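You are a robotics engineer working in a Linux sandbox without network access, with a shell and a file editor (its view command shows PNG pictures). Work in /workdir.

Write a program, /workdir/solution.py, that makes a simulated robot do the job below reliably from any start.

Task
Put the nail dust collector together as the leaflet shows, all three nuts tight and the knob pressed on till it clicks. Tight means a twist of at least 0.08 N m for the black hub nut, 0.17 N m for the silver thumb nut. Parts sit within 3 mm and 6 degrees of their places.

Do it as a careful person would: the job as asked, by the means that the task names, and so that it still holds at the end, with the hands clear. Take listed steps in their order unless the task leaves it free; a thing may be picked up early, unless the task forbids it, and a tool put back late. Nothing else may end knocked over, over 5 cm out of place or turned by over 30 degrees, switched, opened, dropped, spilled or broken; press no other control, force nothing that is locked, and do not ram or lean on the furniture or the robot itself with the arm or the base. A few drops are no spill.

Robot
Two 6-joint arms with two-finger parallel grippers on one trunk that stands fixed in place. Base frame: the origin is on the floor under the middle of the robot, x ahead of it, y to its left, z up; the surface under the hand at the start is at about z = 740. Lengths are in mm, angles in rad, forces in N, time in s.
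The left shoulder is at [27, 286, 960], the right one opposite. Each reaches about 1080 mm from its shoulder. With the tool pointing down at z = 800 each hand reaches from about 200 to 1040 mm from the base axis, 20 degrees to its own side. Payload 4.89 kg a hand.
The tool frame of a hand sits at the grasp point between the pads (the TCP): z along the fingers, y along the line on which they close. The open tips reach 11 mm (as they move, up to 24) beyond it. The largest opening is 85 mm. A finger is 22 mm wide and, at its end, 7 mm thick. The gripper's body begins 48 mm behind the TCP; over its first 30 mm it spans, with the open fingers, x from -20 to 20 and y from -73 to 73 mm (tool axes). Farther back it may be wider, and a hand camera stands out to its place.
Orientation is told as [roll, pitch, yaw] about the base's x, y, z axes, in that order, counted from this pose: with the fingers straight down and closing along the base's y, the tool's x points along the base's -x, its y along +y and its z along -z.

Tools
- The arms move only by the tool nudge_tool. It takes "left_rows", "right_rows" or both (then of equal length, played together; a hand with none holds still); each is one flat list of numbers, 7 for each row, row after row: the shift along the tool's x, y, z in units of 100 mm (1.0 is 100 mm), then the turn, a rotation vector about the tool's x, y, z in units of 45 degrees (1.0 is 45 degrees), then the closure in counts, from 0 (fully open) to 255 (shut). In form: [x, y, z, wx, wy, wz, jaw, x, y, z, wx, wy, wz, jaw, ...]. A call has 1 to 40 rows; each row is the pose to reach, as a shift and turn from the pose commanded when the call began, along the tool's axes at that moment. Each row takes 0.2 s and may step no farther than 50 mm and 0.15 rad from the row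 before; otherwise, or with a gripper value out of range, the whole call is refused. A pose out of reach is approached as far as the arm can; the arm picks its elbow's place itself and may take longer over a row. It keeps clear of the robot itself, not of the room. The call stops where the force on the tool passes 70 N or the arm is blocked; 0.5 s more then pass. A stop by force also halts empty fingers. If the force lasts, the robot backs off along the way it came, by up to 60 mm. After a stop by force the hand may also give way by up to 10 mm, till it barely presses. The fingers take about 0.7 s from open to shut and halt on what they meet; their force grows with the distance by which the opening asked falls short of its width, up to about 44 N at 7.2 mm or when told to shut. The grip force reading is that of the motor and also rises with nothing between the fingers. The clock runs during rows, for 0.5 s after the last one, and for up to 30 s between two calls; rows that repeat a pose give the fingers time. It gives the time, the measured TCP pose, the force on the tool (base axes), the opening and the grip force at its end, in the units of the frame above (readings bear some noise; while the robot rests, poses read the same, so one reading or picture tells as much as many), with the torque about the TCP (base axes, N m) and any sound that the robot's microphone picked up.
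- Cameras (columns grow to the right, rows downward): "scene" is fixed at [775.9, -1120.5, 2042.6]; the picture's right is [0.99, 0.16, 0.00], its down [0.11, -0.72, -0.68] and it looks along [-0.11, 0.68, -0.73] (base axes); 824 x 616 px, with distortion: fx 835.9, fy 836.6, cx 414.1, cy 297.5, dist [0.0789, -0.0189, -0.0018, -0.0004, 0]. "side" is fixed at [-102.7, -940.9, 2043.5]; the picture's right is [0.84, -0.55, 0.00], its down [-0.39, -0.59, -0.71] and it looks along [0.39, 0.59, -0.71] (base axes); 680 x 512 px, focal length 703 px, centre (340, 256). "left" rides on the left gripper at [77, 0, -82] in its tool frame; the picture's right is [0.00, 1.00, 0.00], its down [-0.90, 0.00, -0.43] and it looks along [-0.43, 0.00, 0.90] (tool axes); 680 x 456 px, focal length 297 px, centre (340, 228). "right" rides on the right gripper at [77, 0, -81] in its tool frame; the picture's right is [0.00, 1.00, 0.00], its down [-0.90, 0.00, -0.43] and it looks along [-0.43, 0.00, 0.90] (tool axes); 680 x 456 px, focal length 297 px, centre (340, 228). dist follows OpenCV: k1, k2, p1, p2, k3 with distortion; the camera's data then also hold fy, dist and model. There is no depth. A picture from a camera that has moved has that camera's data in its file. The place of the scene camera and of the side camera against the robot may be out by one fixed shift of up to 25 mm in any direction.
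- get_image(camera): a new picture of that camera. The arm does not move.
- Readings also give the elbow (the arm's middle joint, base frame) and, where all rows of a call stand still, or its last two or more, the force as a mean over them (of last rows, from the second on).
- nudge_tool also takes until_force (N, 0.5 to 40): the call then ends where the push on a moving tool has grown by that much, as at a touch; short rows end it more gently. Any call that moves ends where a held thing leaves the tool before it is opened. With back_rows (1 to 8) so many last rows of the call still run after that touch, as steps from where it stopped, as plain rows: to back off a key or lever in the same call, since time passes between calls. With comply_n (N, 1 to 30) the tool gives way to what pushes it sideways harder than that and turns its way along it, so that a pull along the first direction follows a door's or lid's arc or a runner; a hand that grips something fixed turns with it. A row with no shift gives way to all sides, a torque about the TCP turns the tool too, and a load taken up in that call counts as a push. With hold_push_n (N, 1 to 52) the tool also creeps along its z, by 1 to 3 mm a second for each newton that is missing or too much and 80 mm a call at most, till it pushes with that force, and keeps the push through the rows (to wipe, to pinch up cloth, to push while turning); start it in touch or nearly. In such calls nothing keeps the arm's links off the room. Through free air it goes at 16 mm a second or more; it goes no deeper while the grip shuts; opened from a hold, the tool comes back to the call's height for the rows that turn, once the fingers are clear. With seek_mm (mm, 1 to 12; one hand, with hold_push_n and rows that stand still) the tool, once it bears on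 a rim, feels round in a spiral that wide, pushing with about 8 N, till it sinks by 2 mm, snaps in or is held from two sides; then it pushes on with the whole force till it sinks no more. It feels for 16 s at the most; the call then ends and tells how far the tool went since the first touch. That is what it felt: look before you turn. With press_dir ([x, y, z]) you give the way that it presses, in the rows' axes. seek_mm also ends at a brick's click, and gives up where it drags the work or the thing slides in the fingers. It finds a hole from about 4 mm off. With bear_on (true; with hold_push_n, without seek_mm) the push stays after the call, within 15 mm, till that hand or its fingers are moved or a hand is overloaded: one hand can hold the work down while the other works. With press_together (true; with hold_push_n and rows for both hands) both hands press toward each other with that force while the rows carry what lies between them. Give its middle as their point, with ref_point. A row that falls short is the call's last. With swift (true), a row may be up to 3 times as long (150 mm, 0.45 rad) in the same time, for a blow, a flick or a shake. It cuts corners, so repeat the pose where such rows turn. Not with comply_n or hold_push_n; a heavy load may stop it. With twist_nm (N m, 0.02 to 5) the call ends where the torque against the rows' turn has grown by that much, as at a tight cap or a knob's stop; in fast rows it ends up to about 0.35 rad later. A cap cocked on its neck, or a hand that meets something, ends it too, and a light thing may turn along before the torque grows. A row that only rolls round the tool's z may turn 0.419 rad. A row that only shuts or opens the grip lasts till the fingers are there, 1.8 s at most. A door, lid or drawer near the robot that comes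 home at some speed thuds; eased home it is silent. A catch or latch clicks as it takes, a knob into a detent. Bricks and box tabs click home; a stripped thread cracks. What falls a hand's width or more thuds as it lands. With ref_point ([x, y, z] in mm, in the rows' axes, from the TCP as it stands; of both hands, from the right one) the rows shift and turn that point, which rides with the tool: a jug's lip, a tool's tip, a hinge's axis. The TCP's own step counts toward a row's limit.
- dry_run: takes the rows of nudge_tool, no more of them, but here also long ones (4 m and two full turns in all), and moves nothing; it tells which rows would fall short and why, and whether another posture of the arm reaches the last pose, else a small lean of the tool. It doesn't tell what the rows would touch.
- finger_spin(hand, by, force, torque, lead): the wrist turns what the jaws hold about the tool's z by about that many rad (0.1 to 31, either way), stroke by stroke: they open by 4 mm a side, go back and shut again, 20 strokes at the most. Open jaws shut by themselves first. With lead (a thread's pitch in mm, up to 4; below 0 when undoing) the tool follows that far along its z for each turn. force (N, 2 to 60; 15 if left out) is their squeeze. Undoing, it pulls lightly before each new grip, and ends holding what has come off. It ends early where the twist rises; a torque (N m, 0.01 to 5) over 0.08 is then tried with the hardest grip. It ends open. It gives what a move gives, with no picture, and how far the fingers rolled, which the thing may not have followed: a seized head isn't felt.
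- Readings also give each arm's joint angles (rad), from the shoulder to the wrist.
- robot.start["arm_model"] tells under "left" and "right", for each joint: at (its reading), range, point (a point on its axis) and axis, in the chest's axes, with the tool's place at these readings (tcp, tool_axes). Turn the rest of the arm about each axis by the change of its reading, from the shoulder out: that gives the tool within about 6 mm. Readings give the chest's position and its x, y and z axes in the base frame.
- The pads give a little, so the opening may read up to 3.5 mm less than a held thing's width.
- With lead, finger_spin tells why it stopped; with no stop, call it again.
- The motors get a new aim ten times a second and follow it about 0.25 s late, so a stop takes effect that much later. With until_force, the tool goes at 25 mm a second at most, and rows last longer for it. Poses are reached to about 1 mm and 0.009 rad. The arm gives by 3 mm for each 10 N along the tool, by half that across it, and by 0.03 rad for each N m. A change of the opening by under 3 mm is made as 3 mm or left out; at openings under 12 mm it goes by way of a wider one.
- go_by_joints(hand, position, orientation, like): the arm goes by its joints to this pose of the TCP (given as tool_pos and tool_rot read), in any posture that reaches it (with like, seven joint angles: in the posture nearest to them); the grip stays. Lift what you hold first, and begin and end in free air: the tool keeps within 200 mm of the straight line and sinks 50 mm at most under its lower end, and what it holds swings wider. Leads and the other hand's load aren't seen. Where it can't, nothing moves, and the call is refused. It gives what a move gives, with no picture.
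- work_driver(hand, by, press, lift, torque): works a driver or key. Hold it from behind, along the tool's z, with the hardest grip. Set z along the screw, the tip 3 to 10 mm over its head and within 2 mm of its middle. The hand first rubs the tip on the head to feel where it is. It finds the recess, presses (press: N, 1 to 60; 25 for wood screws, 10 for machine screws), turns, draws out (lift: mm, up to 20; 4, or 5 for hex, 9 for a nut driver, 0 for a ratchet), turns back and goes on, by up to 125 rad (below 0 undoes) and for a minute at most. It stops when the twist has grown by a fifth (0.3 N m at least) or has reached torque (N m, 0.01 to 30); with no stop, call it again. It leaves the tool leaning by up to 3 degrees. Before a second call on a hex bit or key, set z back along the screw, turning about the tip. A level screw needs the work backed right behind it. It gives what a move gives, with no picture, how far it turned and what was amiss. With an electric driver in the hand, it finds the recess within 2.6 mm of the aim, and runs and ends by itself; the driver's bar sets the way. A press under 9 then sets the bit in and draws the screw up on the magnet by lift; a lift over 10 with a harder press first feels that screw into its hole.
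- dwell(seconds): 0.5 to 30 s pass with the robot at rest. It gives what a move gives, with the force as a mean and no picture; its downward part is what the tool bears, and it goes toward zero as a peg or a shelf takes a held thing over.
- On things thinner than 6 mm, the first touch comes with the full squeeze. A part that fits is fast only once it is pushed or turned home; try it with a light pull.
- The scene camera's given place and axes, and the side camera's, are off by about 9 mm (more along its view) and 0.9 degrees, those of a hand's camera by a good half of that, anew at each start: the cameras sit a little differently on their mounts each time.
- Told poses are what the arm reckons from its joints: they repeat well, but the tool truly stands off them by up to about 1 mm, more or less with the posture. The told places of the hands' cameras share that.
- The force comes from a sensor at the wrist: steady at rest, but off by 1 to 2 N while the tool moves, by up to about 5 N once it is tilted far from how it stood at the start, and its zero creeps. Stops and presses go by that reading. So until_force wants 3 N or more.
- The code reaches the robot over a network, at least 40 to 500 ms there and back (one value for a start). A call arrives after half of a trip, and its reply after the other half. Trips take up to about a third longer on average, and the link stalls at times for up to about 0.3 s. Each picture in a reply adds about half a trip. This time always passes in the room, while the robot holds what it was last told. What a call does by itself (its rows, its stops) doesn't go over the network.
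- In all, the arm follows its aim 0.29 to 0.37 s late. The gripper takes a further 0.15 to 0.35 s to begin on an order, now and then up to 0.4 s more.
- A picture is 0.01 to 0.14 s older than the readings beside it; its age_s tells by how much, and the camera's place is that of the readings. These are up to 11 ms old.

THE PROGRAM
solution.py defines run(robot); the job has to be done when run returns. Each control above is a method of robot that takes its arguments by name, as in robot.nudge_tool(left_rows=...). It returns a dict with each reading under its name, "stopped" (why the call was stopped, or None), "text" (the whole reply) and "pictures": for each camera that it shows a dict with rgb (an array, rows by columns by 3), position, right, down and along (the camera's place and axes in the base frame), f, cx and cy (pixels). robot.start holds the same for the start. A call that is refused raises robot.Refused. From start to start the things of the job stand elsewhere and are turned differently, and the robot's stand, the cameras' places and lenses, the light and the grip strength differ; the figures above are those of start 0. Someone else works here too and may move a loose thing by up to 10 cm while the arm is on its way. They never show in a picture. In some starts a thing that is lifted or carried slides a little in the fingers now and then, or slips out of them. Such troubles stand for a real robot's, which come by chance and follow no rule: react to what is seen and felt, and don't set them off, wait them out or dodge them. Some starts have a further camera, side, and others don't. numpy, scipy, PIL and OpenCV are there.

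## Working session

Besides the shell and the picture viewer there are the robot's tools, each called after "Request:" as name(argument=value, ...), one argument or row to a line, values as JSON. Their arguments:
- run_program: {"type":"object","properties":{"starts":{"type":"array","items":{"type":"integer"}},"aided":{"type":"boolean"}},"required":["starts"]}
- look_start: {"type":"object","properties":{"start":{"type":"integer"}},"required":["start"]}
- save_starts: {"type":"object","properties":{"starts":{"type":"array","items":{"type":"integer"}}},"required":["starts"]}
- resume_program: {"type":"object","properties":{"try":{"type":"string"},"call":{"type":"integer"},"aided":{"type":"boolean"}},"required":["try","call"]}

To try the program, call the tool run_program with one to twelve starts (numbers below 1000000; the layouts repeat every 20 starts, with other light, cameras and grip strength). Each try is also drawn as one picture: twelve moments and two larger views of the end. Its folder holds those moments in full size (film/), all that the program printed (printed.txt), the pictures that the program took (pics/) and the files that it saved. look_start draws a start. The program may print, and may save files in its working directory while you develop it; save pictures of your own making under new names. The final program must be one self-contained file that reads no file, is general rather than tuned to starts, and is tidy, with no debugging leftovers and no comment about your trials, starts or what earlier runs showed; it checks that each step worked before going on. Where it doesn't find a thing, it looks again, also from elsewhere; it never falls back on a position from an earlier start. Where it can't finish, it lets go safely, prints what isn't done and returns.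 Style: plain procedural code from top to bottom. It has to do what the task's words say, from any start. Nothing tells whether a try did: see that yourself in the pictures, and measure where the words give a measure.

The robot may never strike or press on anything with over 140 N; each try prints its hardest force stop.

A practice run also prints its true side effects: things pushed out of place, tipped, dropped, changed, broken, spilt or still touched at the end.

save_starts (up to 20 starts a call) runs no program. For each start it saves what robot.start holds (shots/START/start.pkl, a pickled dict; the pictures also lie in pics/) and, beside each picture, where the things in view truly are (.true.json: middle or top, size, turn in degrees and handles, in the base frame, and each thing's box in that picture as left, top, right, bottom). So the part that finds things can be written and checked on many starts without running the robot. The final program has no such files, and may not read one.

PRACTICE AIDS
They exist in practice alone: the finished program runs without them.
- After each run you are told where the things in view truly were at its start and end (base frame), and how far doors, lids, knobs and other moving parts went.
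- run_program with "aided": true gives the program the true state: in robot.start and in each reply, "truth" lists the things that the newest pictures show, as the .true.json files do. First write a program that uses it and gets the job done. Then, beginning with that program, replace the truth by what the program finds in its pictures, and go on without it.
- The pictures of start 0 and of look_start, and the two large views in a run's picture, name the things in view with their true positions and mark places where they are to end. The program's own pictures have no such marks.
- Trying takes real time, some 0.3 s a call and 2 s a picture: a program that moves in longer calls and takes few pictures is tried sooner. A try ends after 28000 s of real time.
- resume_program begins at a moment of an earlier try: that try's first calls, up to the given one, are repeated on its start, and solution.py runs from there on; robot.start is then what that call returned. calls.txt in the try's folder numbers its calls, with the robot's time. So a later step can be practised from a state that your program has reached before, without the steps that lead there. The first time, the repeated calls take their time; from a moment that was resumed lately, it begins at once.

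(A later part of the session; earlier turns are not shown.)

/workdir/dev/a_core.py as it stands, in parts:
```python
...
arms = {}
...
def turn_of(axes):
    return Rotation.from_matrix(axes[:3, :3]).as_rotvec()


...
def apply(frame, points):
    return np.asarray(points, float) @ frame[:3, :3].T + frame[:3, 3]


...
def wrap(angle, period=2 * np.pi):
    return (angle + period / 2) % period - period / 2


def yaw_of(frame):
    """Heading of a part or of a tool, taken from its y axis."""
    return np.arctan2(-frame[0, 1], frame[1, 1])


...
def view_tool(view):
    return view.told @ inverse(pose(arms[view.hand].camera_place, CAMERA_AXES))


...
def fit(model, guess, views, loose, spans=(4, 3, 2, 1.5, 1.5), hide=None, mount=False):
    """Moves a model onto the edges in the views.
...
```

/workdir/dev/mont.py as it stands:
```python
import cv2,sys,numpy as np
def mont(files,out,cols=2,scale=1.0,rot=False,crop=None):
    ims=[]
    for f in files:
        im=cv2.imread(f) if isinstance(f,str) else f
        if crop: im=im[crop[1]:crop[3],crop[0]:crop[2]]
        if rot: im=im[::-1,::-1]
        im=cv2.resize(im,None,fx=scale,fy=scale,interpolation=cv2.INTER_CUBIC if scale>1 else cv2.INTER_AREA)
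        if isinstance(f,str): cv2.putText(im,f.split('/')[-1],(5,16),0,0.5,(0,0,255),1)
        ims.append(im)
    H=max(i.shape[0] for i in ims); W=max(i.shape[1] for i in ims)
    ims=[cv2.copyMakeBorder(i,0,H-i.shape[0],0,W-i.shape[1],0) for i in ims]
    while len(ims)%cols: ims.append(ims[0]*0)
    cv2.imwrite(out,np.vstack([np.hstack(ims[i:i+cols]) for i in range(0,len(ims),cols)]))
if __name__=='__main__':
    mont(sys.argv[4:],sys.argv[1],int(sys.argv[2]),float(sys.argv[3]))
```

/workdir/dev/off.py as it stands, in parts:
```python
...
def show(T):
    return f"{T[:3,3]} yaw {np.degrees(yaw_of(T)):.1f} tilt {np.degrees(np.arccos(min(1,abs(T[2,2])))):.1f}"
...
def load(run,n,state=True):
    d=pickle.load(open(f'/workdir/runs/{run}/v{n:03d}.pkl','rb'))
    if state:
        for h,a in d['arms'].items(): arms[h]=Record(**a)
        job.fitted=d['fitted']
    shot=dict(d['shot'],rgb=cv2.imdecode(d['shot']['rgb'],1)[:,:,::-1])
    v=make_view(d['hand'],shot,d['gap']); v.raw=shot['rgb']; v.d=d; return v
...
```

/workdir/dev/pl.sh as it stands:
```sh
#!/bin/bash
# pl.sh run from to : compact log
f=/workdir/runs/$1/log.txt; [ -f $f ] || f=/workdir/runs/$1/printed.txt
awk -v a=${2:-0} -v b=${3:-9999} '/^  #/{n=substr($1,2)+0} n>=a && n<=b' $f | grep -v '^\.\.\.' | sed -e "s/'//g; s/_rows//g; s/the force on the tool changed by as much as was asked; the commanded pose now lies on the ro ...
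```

View /workdir/dev/m1.png

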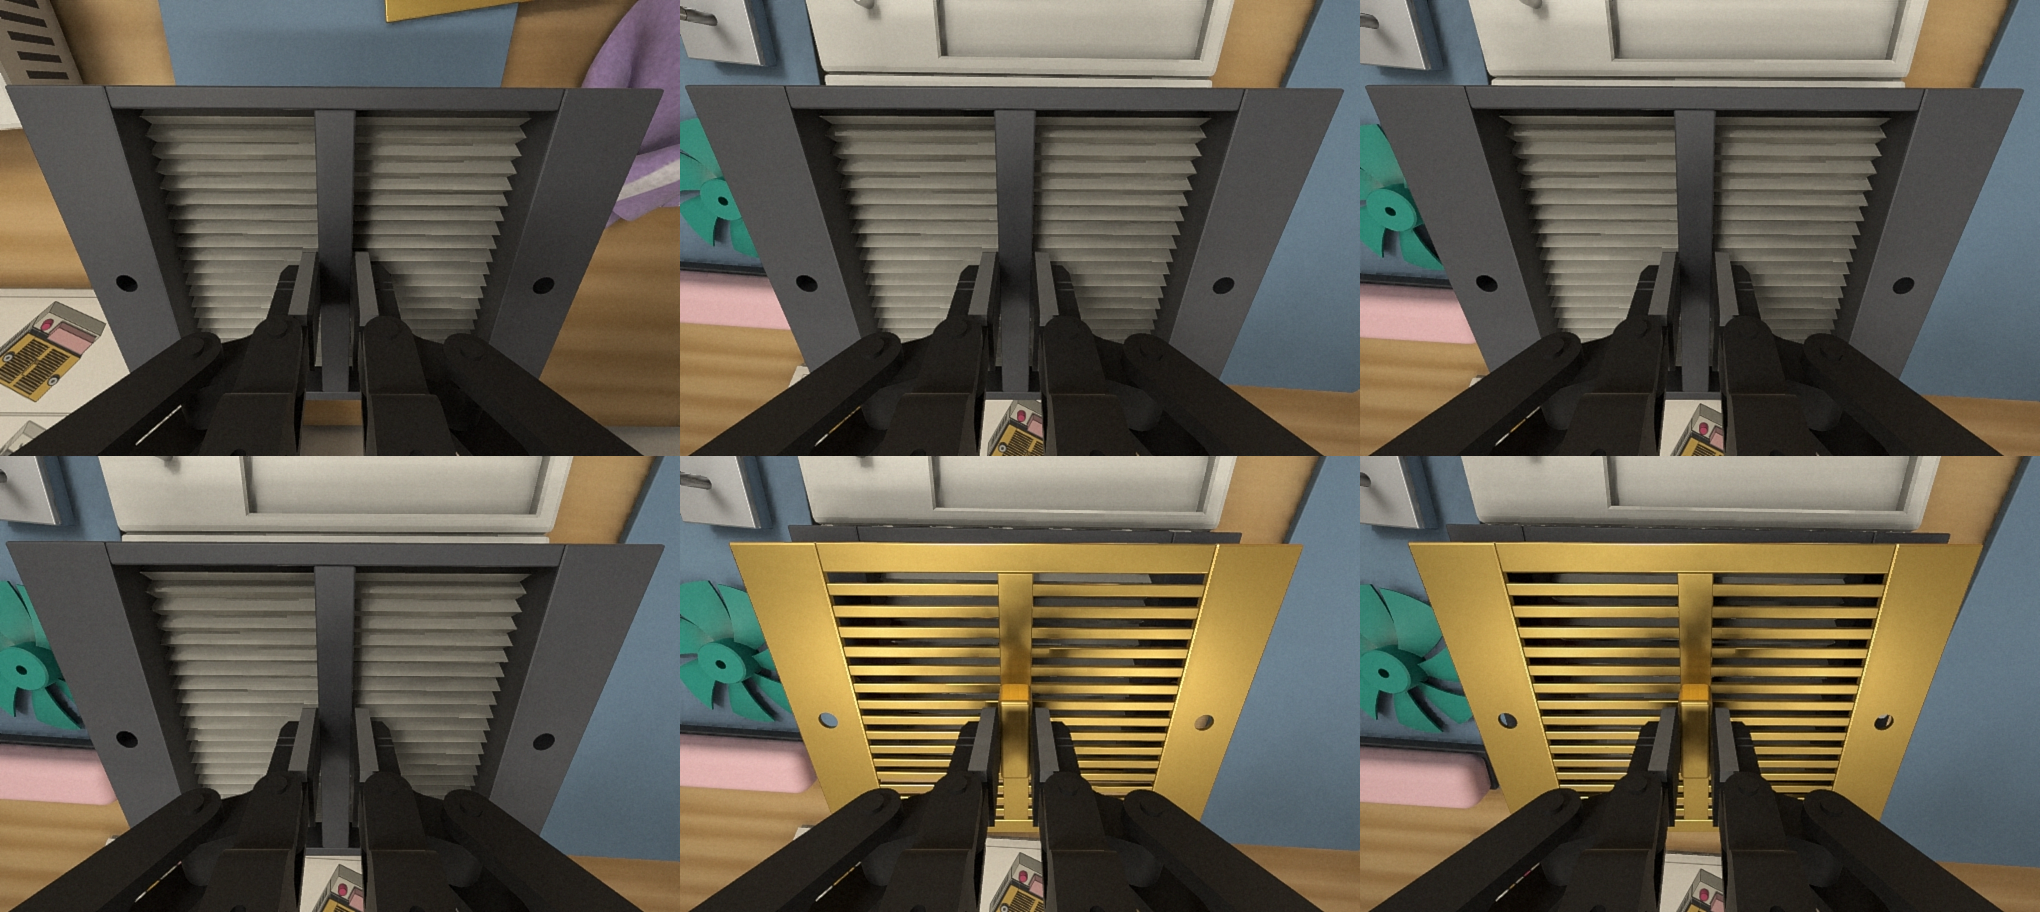

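```bash
cd /workdir && dev/pl.sh 006_start9 21 36 300 | sed 's/ w\[[^]]*\]//'; dev/pl.sh 006_start2 49 80 220 | grep -v look | sed 's/ w\[[^]]*\]//'; python3 -c "
import pickle
L=pickle.load(open('runs/006_start2/log.pkl','rb'))
for n,c,a,r in L:
    if n==41: print({k:v for k,v in r.items() if not k.startswith(('left','right','truth','text'))})
"; cat > dev/t4.py <<'E'
exec(open('/workdir/dev/off.py').read())
mont([load('006_start9',n).raw[:,:,::-1].copy() for n in (24,26,28)]+[load('006_start2',n).raw[:,:,::-1].copy() for n in (62,64,71)],'dev/m1.png',3,1)
E
python3 dev/t4.py
```

```text
 #21 t33.1 {left: 1r} p[785.49 256.43 783.9] e[0.67 0.29 -0.05] F[0.2,0.4,1.1] M[0.09,0.15,0.01] g11.9/45.1
 #22 t34.3 {left: 2r} p[785.29 256.63 798.8] e[0.47 0.49 -0.15] F[0.6,0.2,-1.0] M[-0.03,0.09,-0.01] g11.9/44.6
 #23 t35.8 {left: 3r} p[784.69 256.53 884.5] e[-0.13 0.39 -0.5] F[1.2,0.7,-0.7] M[-0.1,0.14,0.0] g11.9/44.8
 #24 look left tool [784.82 256.44 884.33] yaw -1.4 tilt 0.3
HELD [0.74 -0.62 34.59] -> [0.41 -0.2 34.44] [-0.2 1.97 2.33] 0.7603648900985718
 #25 t38.7 {left: 9r} p[656.29 -6.17 876.4] e[-0.24 0.38 -1.45] F[0.7,0.9,0.6] M[-0.1,0.1,0.02] g0.0/33.2 stopped in row 9 : the held thing left the tool; the commanded pose is now the measured one
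 #26 look left tool [656.17 -6.33 876.16] yaw 10.5 tilt 0.9
HOUSING [655.87 -7. 740.28] yaw 100.7 tilt 0.0 0.1717834770679474
 #27 t40.3 {left: 2r} p[656.29 -6.27 866.1] e[-0.24 0.28 0.25] F[0.4,0.5,0.8] M[-0.07,0.05,0.02] g0.0/32.3
 #28 look left tool [656.11 -6.14 865.98] yaw 11.0 tilt 0.4
OVER [0.67 0.31 91.37] yaw 179.9 tilt 1.0 0.20587225258350372
err [0.42 -0.41 -0.]
 #29 t44.1 {left: 15r,until_force: 5} p[656.89 -6.77 837.8] e[-0.06 0.19 12.45] F[0.4,0.1,1.1] M[-0.02,0.05,0.01] g0.0/33.0 stopped in row 13 : TOUCH
LEFT 9.946406663911944
 #30 look left tool [656.61 -6.5 837.79] yaw 11.0 tilt 0.4
 #31 t61.9 {left: 3r,hold_push_n: 10,seek_mm: 3} p[657.99 -6.67 837.7] e[1.1 0.1 -0.1] F[-1.2,1.8,7.3] M[0.02,0.11,-0.03] g0.0/32.8 the left tool went since the first touch: [1.4,0.0,0.0]
LEFT 9.846406663911921
 #32 look left tool [658.04 -6.81 837.73] yaw 11.7 tilt 0.7
 #33 t64.3 {left: 1r} p[658.09 -6.67 837.7] e[0.1 0. 0.] F[0.0,0.3,0.4] M[-0.04,0.0,-0.01] g26.1/0.0
 #34 t65.5 {left: 2r} p[657.09 -7.17 854.6] e[-0.9 -0.5 -3.1] F[0.1,0.1,0.4] M[0.0,0.01,0.0] g26.1/0.0
 #35 t67.2 {left: 4r} p[657.09 -6.97 904.7] e[-0.9 -0.3 -3.] F[-0.2,0.3,0.1] M[-0.04,-0.04,0.0] g85.3/0.1
 #36 look left tool [657.23 -6.98 904.44] yaw 10.8 tilt 0.3
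SEATED [-0.93 -0.5 54.86] yaw -179.9 tilt 0.2 0.8843830823898315
HOUSING [656.17 -6.83 740.3] yaw 100.7 tilt 0.0 0.6184210777282715
 #49 t61.0 {right: 21r} p[767.52 -106.56 880.44] e[0.17 -0.73 -0.78] F[0.0,0.9,0.6] M[-0.14,0.02,-0.01] g85.0/0.1
 #50 t62.3 {right: 3r} p[782.32 -135.96 839.74] e[-0.68 -0.41 -1.12] F[0.0,1.1,0.7] M[-0.16,-0.01,-0.01] g85.0/0.0
 #52 t63.7 {right: 3r} p[783.22 -114.56 835.84] e[0.22 0.44 -0.16] F[0.9,-0.2,0.4] M[0.03,0.13,-0.02] g85.0/0.0
PART [779.69 -119.55 747.3] yaw -90.0 tilt 0.0 0.45902684330940247
 #54 t65.0 {right: 2r} p[780.12 -119.86 813.44] e[0.43 -0.31 0.16] F[-0.4,0.5,0.3] M[-0.05,-0.04,-0.02] g51.1/0.0
 #55 t66.5 {right: 4r} p[780.02 -119.86 788.14] e[0.33 -0.31 -0.14] F[0.0,0.5,0.3] M[-0.07,0.0,-0.01] g51.1/0.0
 #56 t68.1 {right: 1r} p[780.02 -119.86 788.34] e[0.33 -0.31 0.06] F[0.0,0.5,0.7] M[-0.08,0.02,0.0] g39.4/42.7
 #57 t69.2 {right: 2r} p[779.92 -119.86 803.44] e[0.23 -0.31 0.16] F[-0.2,0.5,-0.6] M[-0.05,-0.01,-0.03] g39.4/42.7
 #58 t70.5 {right: 3r} p[779.82 -119.86 884.94] e[0.13 -0.31 -0.06] F[-0.8,-0.2,-0.2] M[0.05,-0.12,-0.02] g39.4/42.4
HELD [0.1 -0.33 41.05] -> [0.1 0.04 41.02] [7.04 -5.24 5.95] 0.4205254018306732
 #60 t74.0 {right: 13r} p[698.42 164.24 848.94] e[0.46 -0.1 -0.2] F[-0.2,0.3,-0.2] M[-0.04,-0.01,0.0] g39.4/42.7
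HOUSING [645.11 77.95 740.22] yaw 163.1 tilt 0.0 0.8529921770095825
 #62 t75.2 {right: 2r} p[697.62 163.44 837.84] e[-0.34 -0.9 0.7] F[-0.3,-0.2,-0.7] M[0.03,-0.03,0.0] g39.4/43.0
OVER [-24.33 -97.06 56.72] yaw 179.7 tilt 0.2 0.5406356453895569
err [0.23 0.66 -0.]
 #64 t77.0 {right: 5r,until_force: 5} p[698.12 165.24 833.94] e[-0.07 0.24 8.3] F[0.3,0.1,1.5] M[-0.03,0.0,0.01] g39.4/42.5 stopped in row 5 : TOUCH
LEFT 5.803249633569976
 #66 t88.3 {right: 3r,hold_push_n: 10,seek_mm: 3} p[695.92 164.14 828.24] e[-2.2 -1.1 -5.7] F[0.8,0.3,1.7] M[0.0,0.1,0.02] g38.6/42.1 the right tool went since the first touch: [-1.9,-1.1,-5.4] stopped in 
LEFT 0.10324963357004435
 #68 t89.8 {right: 1r} p[695.92 164.14 828.24] e[0. 0. 0.] F[0.4,0.2,0.9] M[-0.03,0.08,-0.01] g44.9/0.0
 #69 t90.9 {right: 2r} p[696.22 164.24 848.44] e[0.3 0.1 0.2] F[0.1,0.8,-0.6] M[-0.12,0.01,-0.04] g44.9/0.0
 #70 t92.5 {right: 4r} p[696.12 164.24 898.24] e[0.2 0.1 0.] F[0.4,0.5,0.0] M[-0.08,0.07,-0.03] g84.6/0.1
SEATED [-24.27 -97.11 44.14] yaw 178.7 tilt 0.7 0.6905919313430786
HOUSING [644.93 78.97 740.03] yaw 162.1 tilt 0.0 0.5325303673744202
real 307.10607624053955
{'stopped': None, 'clock': 49.4, 'chest position': [-0.5, -0.3, 959.9], 'chest axes': [[1.0, 0.0, 0.0007], [0.0, 1.0, 0.0003], [-0.0007, -0.0003, 1.0]], 'heard': 'snap'}Traceback (most recent call last):
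  File "/workdir/dev/t4.py", line 2, in <module>
    mont([load('006_start9',n).raw[:,:,::-1].copy() for n in (24,26,28)]+[load('006_start2',n).raw[:,:,::-1].copy() for n in (62,64,71)],'dev/m1.png',3,1)
                                                                          ~~~~^^^^^^^^^^^^^^^^
  File "<string>", line 16, in load
FileNotFoundError: [Errno 2] No such file or directory: '/workdir/runs/006_start2/v062.pkl'
```

View /workdir/dev/m1.png

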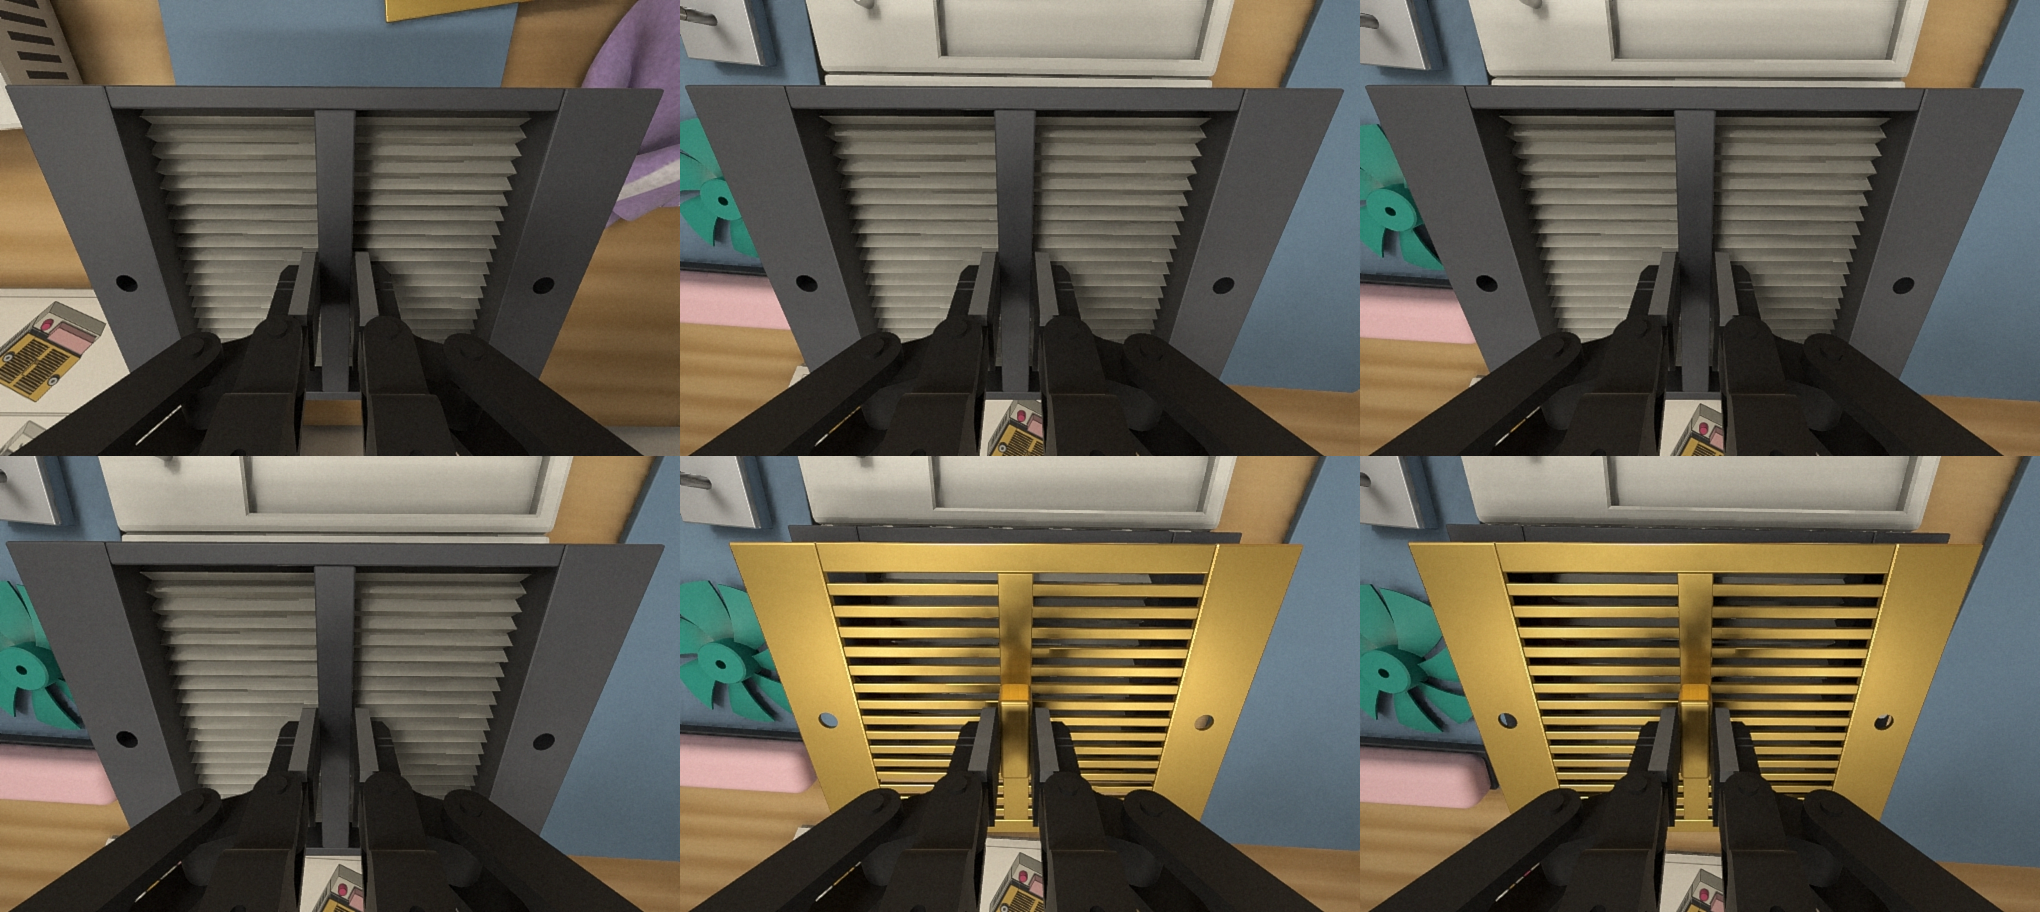

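```bash
cd /workdir && cat > dev/t4.py <<'E'
exec(open('/workdir/dev/off.py').read())
mont([load('006_start9',n).raw[:,:,::-1].copy() for n in (24,26,36)]+[load('006_start2',n).raw[:,:,::-1].copy() for n in (51,53,71)],'dev/m1.png',3,.8)
E
python3 dev/t4.py && dev/pl.sh 006_start2 66 66 400
```

```text
 #66 t88.3 {right: 3r,hold_push_n: 10,seek_mm: 3} p[695.92 164.14 828.24] e[-2.2 -1.1 -5.7] w[-30 -86 -21] F[0.8,0.3,1.7] M[0.0,0.1,0.02] g38.6/42.1 the right tool went since the first touch: [-1.9,-1.1,-5.4] stopped in row 3 : it sank and bears again,or is held from two sides; the commanded pose is now the measured one
LEFT 0.10324963357004435
```

View /workdir/dev/m1.png

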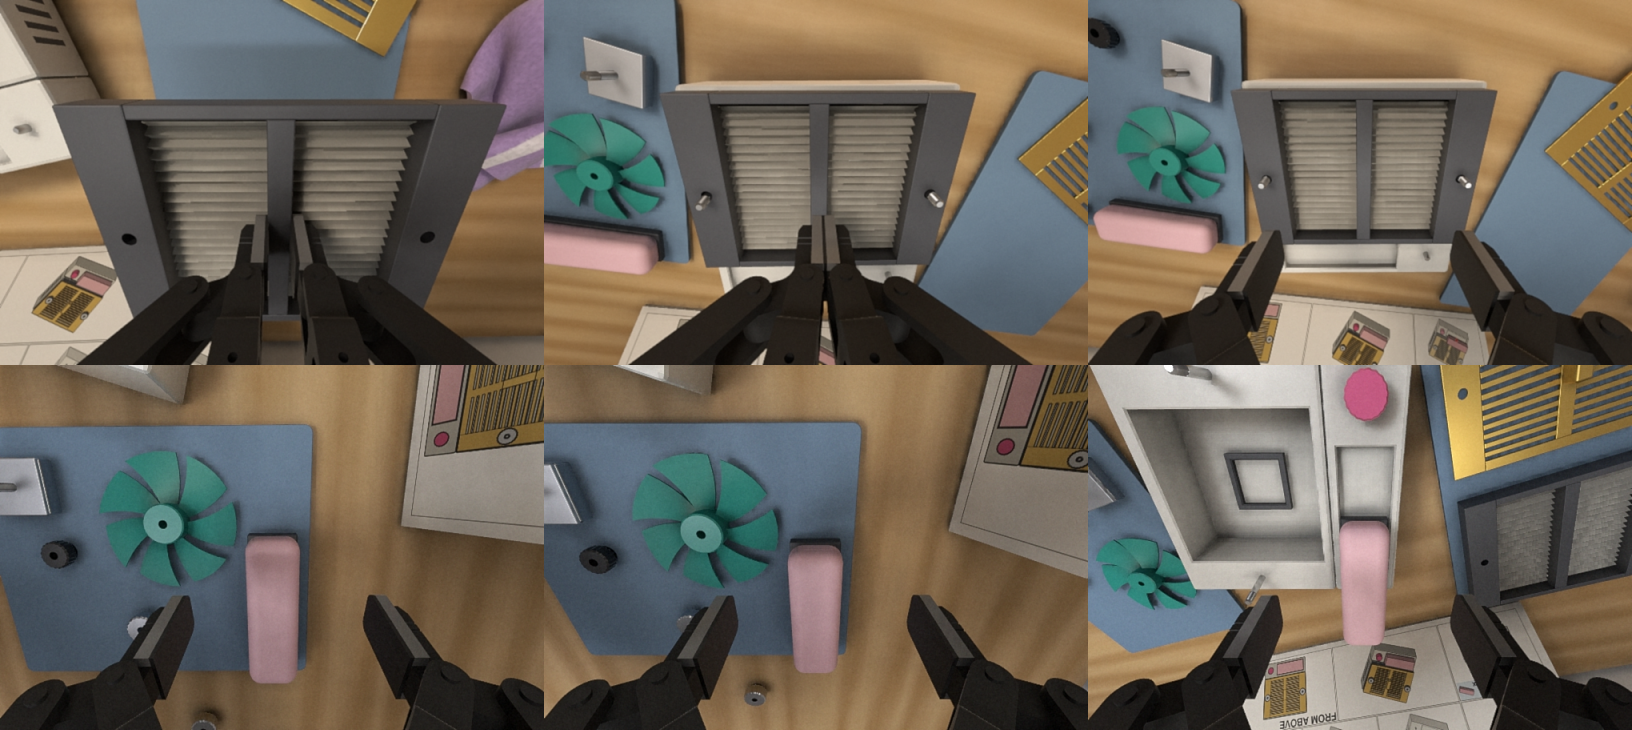

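```bash
cd /workdir && cat > dev/t5.py <<'E'
exec(open('/workdir/dev/off.py').read())
for run,hand,last in (('006_start3','right',48),('006_start13','right',72),('006_start0','right',72),('006_start2','right',26),('006_start14','left',14),('006_start9','left',14)):
    ns=sorted(int(f[-7:-4]) for f in glob.glob(f'runs/{run}/v*.pkl'))
    load(run,[n for n in ns if n>14][0]); A={h:Record(**vars(a)) for h,a in arms.items()}; H0=A[hand].housing
    print(run,show(H0))
    for n in ns:
        if n>last or n<5: continue
        v=load(run,n); arms.update(A)
        if v.hand!=hand: continue
        T=view_tool(v)
        if np.linalg.norm(T[:2,3]-H0[:2,3])>140: continue
        P,s=fit(housing_edges,H0,[v],(3,3,.01,1e-5,1e-5,.03)); Q,s2=fit(housing_edges,H0,[v],(3,3,3,1e-5,1e-5,.03)); R,s3=fit(housing_edges,H0,[v],(3,3,3,.03,.03,.03))
        c=[0,0,50]; d=lambda X:apply(X,c)-apply(H0,c)
        print(n,T[:3,3].round(),int(np.degrees(yaw_of(T))),'| xy',d(P)[:2],f'{s:.2f} | xyz',d(Q),f'{1000*wrap(yaw_of(Q)-yaw_of(H0)):.0f} {s2:.2f} | 6',d(R),(turn_of(R[:3,:3]@H0[:3,:3].T)*1000).round(),f'{s3:.2f}')
E
python3 dev/t5.py
```

```text
006_start3 [668.41  23.59 741.03] yaw 3.7 tilt 0.0
8 [669.  -2. 890.] 109 | xy [-0.    0.04] 0.97 | xyz [0.   0.01 0.16] -0 0.97 | 6 [-0.04 -0.01  0.19] [ 1. -2. -0.] 0.98
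10 [605. -39. 895.] 28 | xy [-0.02 -0.01] 0.91 | xyz [-0.02 -0.01  0.01] 0 0.91 | 6 [-0.05 -0.01  0.04] [-1.  0.  0.] 0.91
12 [670.  -5. 890.] -74 | xy [0.06 0.01] 0.98 | xyz [ 0.08 -0.01 -0.18] 0 0.98 | 6 [ 0.01 -0.02 -0.18] [ 0. -2.  0.] 0.98
14 [683.  -6. 880.] -11 | xy [-0.04 -0.02] 0.97 | xyz [-0.04 -0.03 -0.01] -0 0.97 | 6 [-0.04 -0.01 -0.03] [-1.  0. -0.] 0.97
26 [742. -70. 850.] -85 | xy [-0.79  0.66] 0.88 | xyz [-0.67  0.83  0.37] 1 0.90 | 6 [-0.7   0.81  0.62] [ 2. -3.  0.] 0.89
28 [741. -70. 838.] -86 | xy [-0.67  0.52] 0.79 | xyz [-0.55  0.71  0.51] 0 0.90 | 6 [-0.58  0.71  0.65] [ 1. -2.  1.] 0.90
30 [741. -70. 827.] -86 | xy [-0.78  0.38] 0.71 | xyz [-0.61  0.6   0.67] 1 0.88 | 6 [-0.73  0.63  0.77] [ 0. -4.  3.] 0.89
43 [741. -70. 826.] -86 | xy [-0.58  0.54] 0.79 | xyz [-0.43  0.75  0.59] 1 0.91 | 6 [-0.53  0.76  0.63] [-0. -4.  2.] 0.89
48 [741. -70. 896.] -86 | xy [-0.3   0.82] 0.90 | xyz [-0.33  0.8  -0.09] 2 0.90 | 6 [-0.35  0.8   0.05] [ 1. -2.  2.] 0.90
006_start13 [510.91  52.49 740.05] yaw 85.6 tilt 0.1
8 [537.  52. 890.] 108 | xy [0.05 0.12] 0.94 | xyz [0.04 0.08 0.32] -0 0.94 | 6 [0.05 0.04 0.29] [ 2. -0. -0.] 0.94
10 [472.  15. 894.] 28 | xy [ 0.02 -0.14] 0.90 | xyz [ 0.16 -0.06 -0.17] 1 0.88 | 6 [ 0.17 -0.13 -0.08] [0. 1. 2.] 0.90
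12 [538.  50. 889.] -74 | xy [ 0.16 -0.14] 0.92 | xyz [ 0.15 -0.17 -0.15] 1 0.93 | 6 [ 0.21 -0.16 -0.1 ] [-0.  2.  0.] 0.93
14 [551.  49. 880.] -11 | xy [-0.14  0.08] 0.97 | xyz [-0.13  0.07 -0.08] 0 0.97 | 6 [-0.12  0.09 -0.07] [-1.  0. -0.] 0.97
26 [509.  52. 796.] -4 | xy [0.48 0.48] 0.50 | xyz [ 0.15 -0.11  0.93] 1 0.66 | 6 [ 0.14 -0.02  0.91] [-2.  3. -0.] 0.65
28 [509.  52. 785.] -4 | xy [0.75 0.7 ] 0.50 | xyz [0.33 0.01 1.01] 0 0.59 | 6 [0.32 0.05 0.98] [-1.  2.  0.] 0.59
30 [511.  52. 777.] -4 | xy [ 0.82 -1.09] 0.45 | xyz [0.53 0.2  1.19] 1 0.53 | 6 [0.52 0.13 1.07] [2. 3. 2.] 0.53
34 [510.  52. 847.] -4 | xy [0.34 0.27] 0.88 | xyz [0.22 0.26 0.29] 0 0.89 | 6 [0.21 0.27 0.29] [-0. -0.  1.] 0.89
46 [511.  53. 839.] 0 | xy [ 0.63 -0.14] 0.62 | xyz [0.53 0.2  0.76] 1 0.91 | 6 [0.53 0.24 0.76] [-1. -0.  0.] 0.91
48 [511.  52. 826.] 0 | xy [ 0.48 -0.24] 0.73 | xyz [ 0.37 -0.03  0.49] 1 0.90 | 6 [ 0.37 -0.02  0.48] [-0.  0.  0.] 0.89
50 [511.  53. 796.] 0 | xy [ 0.42 -0.47] 0.59 | xyz [ 0.32 -0.05  0.75] -0 0.80 | 6 [0.3  0.04 0.76] [-1.  1. -0.] 0.78
54 [512.  52. 866.] 0 | xy [0.43 0.13] 0.93 | xyz [0.38 0.13 0.14] 0 0.93 | 6 [0.37 0.18 0.13] [-1. -0. -0.] 0.94
66 [512.  52. 832.] 85 | xy [ 0.71 -0.75] 0.50 | xyz [ 0.19 -0.54  0.81] -0 0.91 | 6 [ 0.17 -0.54  0.8 ] [-0. -0.  0.] 0.91
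68 [512.  51. 820.] 85 | xy [ 0.86 -0.25] 0.42 | xyz [ 0.35 -0.35  0.87] 0 0.94 | 6 [ 0.29 -0.34  0.81] [-1. -1.  0.] 0.94
70 [512.  53. 811.] 85 | xy [ 0.73 -0.01] 0.27 | xyz [ 0.19 -0.12  0.92] 1 0.96 | 6 [ 0.12 -0.11  0.89] [-0. -1.  0.] 0.95
72 [511.  53. 811.] -126 | xy [ 0.65 -0.32] 0.72 | xyz [ 0.37 -0.29  0.54] -1 0.90 | 6 [ 0.49 -0.34  0.59] [ 1.  3. -1.] 0.95
006_start0 [674.04  44.78 740.87] yaw -84.1 tilt 0.0
8 [647.  44. 890.] 108 | xy [0.06 0.  ] 0.94 | xyz [ 0.05  0.02 -0.19] -0 0.94 | 6 [ 0.01  0.04 -0.12] [-1. -1. -0.] 0.94
10 [581.   7. 895.] 28 | xy [-0.07  0.05] 0.94 | xyz [-0.05  0.05 -0.02] 1 0.94 | 6 [-0.06  0.05 -0.01] [-0.  0.  1.] 0.94
12 [647.  42. 890.] -74 | xy [ 0.   -0.08] 0.92 | xyz [-0.   -0.07  0.1 ] -0 0.92 | 6 [-0.01 -0.05  0.09] [-1. -0. -0.] 0.92
14 [660.  40. 880.] -11 | xy [-0.03  0.03] 0.96 | xyz [-0.04  0.03  0.08] -0 0.96 | 6 [-0.05  0.07  0.07] [-1. -0. -0.] 0.96
26 [674.  44. 798.] 5 | xy [-0.31  0.04] 0.62 | xyz [-0.46  0.24  0.97] 0 0.78 | 6 [-0.47  0.3   0.99] [-1. -0. -0.] 0.79
28 [674.  45. 786.] 5 | xy [-0.36  0.04] 0.48 | xyz [-0.55  0.21  1.12] -0 0.83 | 6 [-0.56  0.32  1.12] [-2.  0. -1.] 0.83
30 [674.  44. 777.] 5 | xy [-0.15 -0.11] 0.37 | xyz [-0.41  0.17  1.3 ] -0 0.77 | 6 [-0.42  0.25  1.33] [-2. -0. -1.] 0.78
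34 [674.  45. 847.] 5 | xy [-0.24  0.11] 0.96 | xyz [-0.33  0.09  0.5 ] 0 0.97 | 6 [-0.35  0.13  0.52] [-1. -1. -0.] 0.98
46 [672.  44. 840.] 0 | xy [-0.37  0.09] 0.89 | xyz [-0.39  0.04  0.45] -0 0.92 | 6 [-0.4   0.1   0.46] [-2. -1. -1.] 0.92
48 [673.  45. 829.] 0 | xy [-0.45  0.1 ] 0.64 | xyz [-0.49  0.06  0.71] 0 0.96 | 6 [-0.5   0.13  0.72] [-2. -1. -0.] 0.97
50 [673.  44. 797.] 0 | xy [-0.39  0.71] 0.60 | xyz [-0.36  0.23  0.88] 1 0.95 | 6 [-0.37  0.32  0.89] [-2. -1. -0.] 0.96
54 [673.  44. 866.] 0 | xy [-0.33  0.2 ] 0.96 | xyz [-0.4   0.18  0.37] -0 0.96 | 6 [-0.42  0.22  0.38] [-2. -1. -1.] 0.96
66 [673.  46. 835.] 86 | xy [-0.38  0.1 ] 0.84 | xyz [-0.31  0.15  0.42] -2 0.93 | 6 [-0.34  0.13  0.38] [-2. -0. -1.] 0.95
68 [674.  45. 821.] 86 | xy [-0.71 -0.04] 0.70 | xyz [-0.48  0.03  0.58] -2 0.93 | 6 [-0.54  0.    0.53] [-2. -0. -1.] 0.93
70 [673.  45. 816.] 86 | xy [-0.72  0.07] 0.73 | xyz [-0.5   0.18  0.53] -1 0.93 | 6 [-0.54  0.16  0.49] [-2. -0. -1.] 0.94
72 [673.  45. 816.] -126 | xy [-0.45  0.16] 0.67 | xyz [-0.5   0.02  0.71] 0 0.91 | 6 [-0.48  0.01  0.69] [ 1. -0. -0.] 0.90
006_start2 [645.93  78.41 739.83] yaw 163.2 tilt 0.0
8 [653. 106. 889.] 108 | xy [-0.01  0.02] 0.97 | xyz [-0.01  0.03 -0.07] 0 0.97 | 6 [-0.03  0.04 -0.05] [-0. -0.  0.] 0.97
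10 [588.  69. 894.] 28 | xy [-0.01 -0.01] 0.92 | xyz [ 0.09  0.06 -0.13] -1 0.92 | 6 [ 0.12  0.09 -0.23] [-0. -1. -1.] 0.92
12 [654. 104. 890.] -74 | xy [0.04 0.01] 0.91 | xyz [0.03 0.01 0.09] 0 0.91 | 6 [0.04 0.02 0.1 ] [-0.  0.  0.] 0.91
14 [666. 102. 879.] -11 | xy [-0.03 -0.03] 0.94 | xyz [-0.03 -0.03  0.02] -0 0.93 | 6 [-0.05 -0.06 -0.01] [ 1. -0. -0.] 0.94
26 [610. 191. 850.] 73 | xy [ 0.25 -0.72] 0.83 | xyz [ 0.09 -0.88  0.58] 0 0.91 | 6 [ 0.09 -0.9   0.56] [1. 0. 0.] 0.91
006_start14 [626.56  98.05 740.85] yaw -85.6 tilt 0.0
8 [599.  95. 889.] -108 | xy [-0.03 -0.01] 0.91 | xyz [-0.03 -0.03 -0.1 ] 1 0.92 | 6 [-0.07  0.   -0.07] [-1. -1.  1.] 0.92
10 [534. 132. 894.] -28 | xy [-0.01 -0.02] 0.91 | xyz [ 0.1  -0.06 -0.09] -0 0.90 | 6 [ 0.19 -0.09 -0.22] [-2. -1. -0.] 0.90
12 [600.  96. 890.] 74 | xy [ 0.03 -0.05] 0.91 | xyz [ 0.03 -0.04 -0.07] 0 0.91 | 6 [ 0.03 -0.03 -0.06] [-1.  0.  0.] 0.91
14 [612.  98. 879.] 11 | xy [-0.    0.08] 0.97 | xyz [-0.    0.07  0.17] 0 0.97 | 6 [-0.03  0.1   0.18] [-1. -1.  0.] 0.98
006_start9 [656.14  -6.52 740.26] yaw 100.6 tilt 0.0
8 [683.  -3. 889.] -108 | xy [ 0.  -0.2] 0.91 | xyz [ 0.01 -0.14  0.42] 0 0.91 | 6 [-0.05 -0.14  0.38] [-1. -2.  0.] 0.91
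10 [618.  35. 894.] -28 | xy [0.01 0.12] 0.91 | xyz [ 0.27  0.03 -0.3 ] -2 0.90 | 6 [ 0.38 -0.   -0.49] [-3. -1. -2.] 0.91
12 [684.  -0. 889.] 74 | xy [0.19 0.07] 0.96 | xyz [ 0.19  0.08 -0.04] -0 0.96 | 6 [0.23 0.07 0.01] [-0.  1. -0.] 0.95
14 [696.   2. 879.] 11 | xy [-0.22  0.04] 0.95 | xyz [-0.21  0.04 -0.09] 0 0.95 | 6 [-0.19  0.09 -0.05] [-2.  1. -0.] 0.95
```

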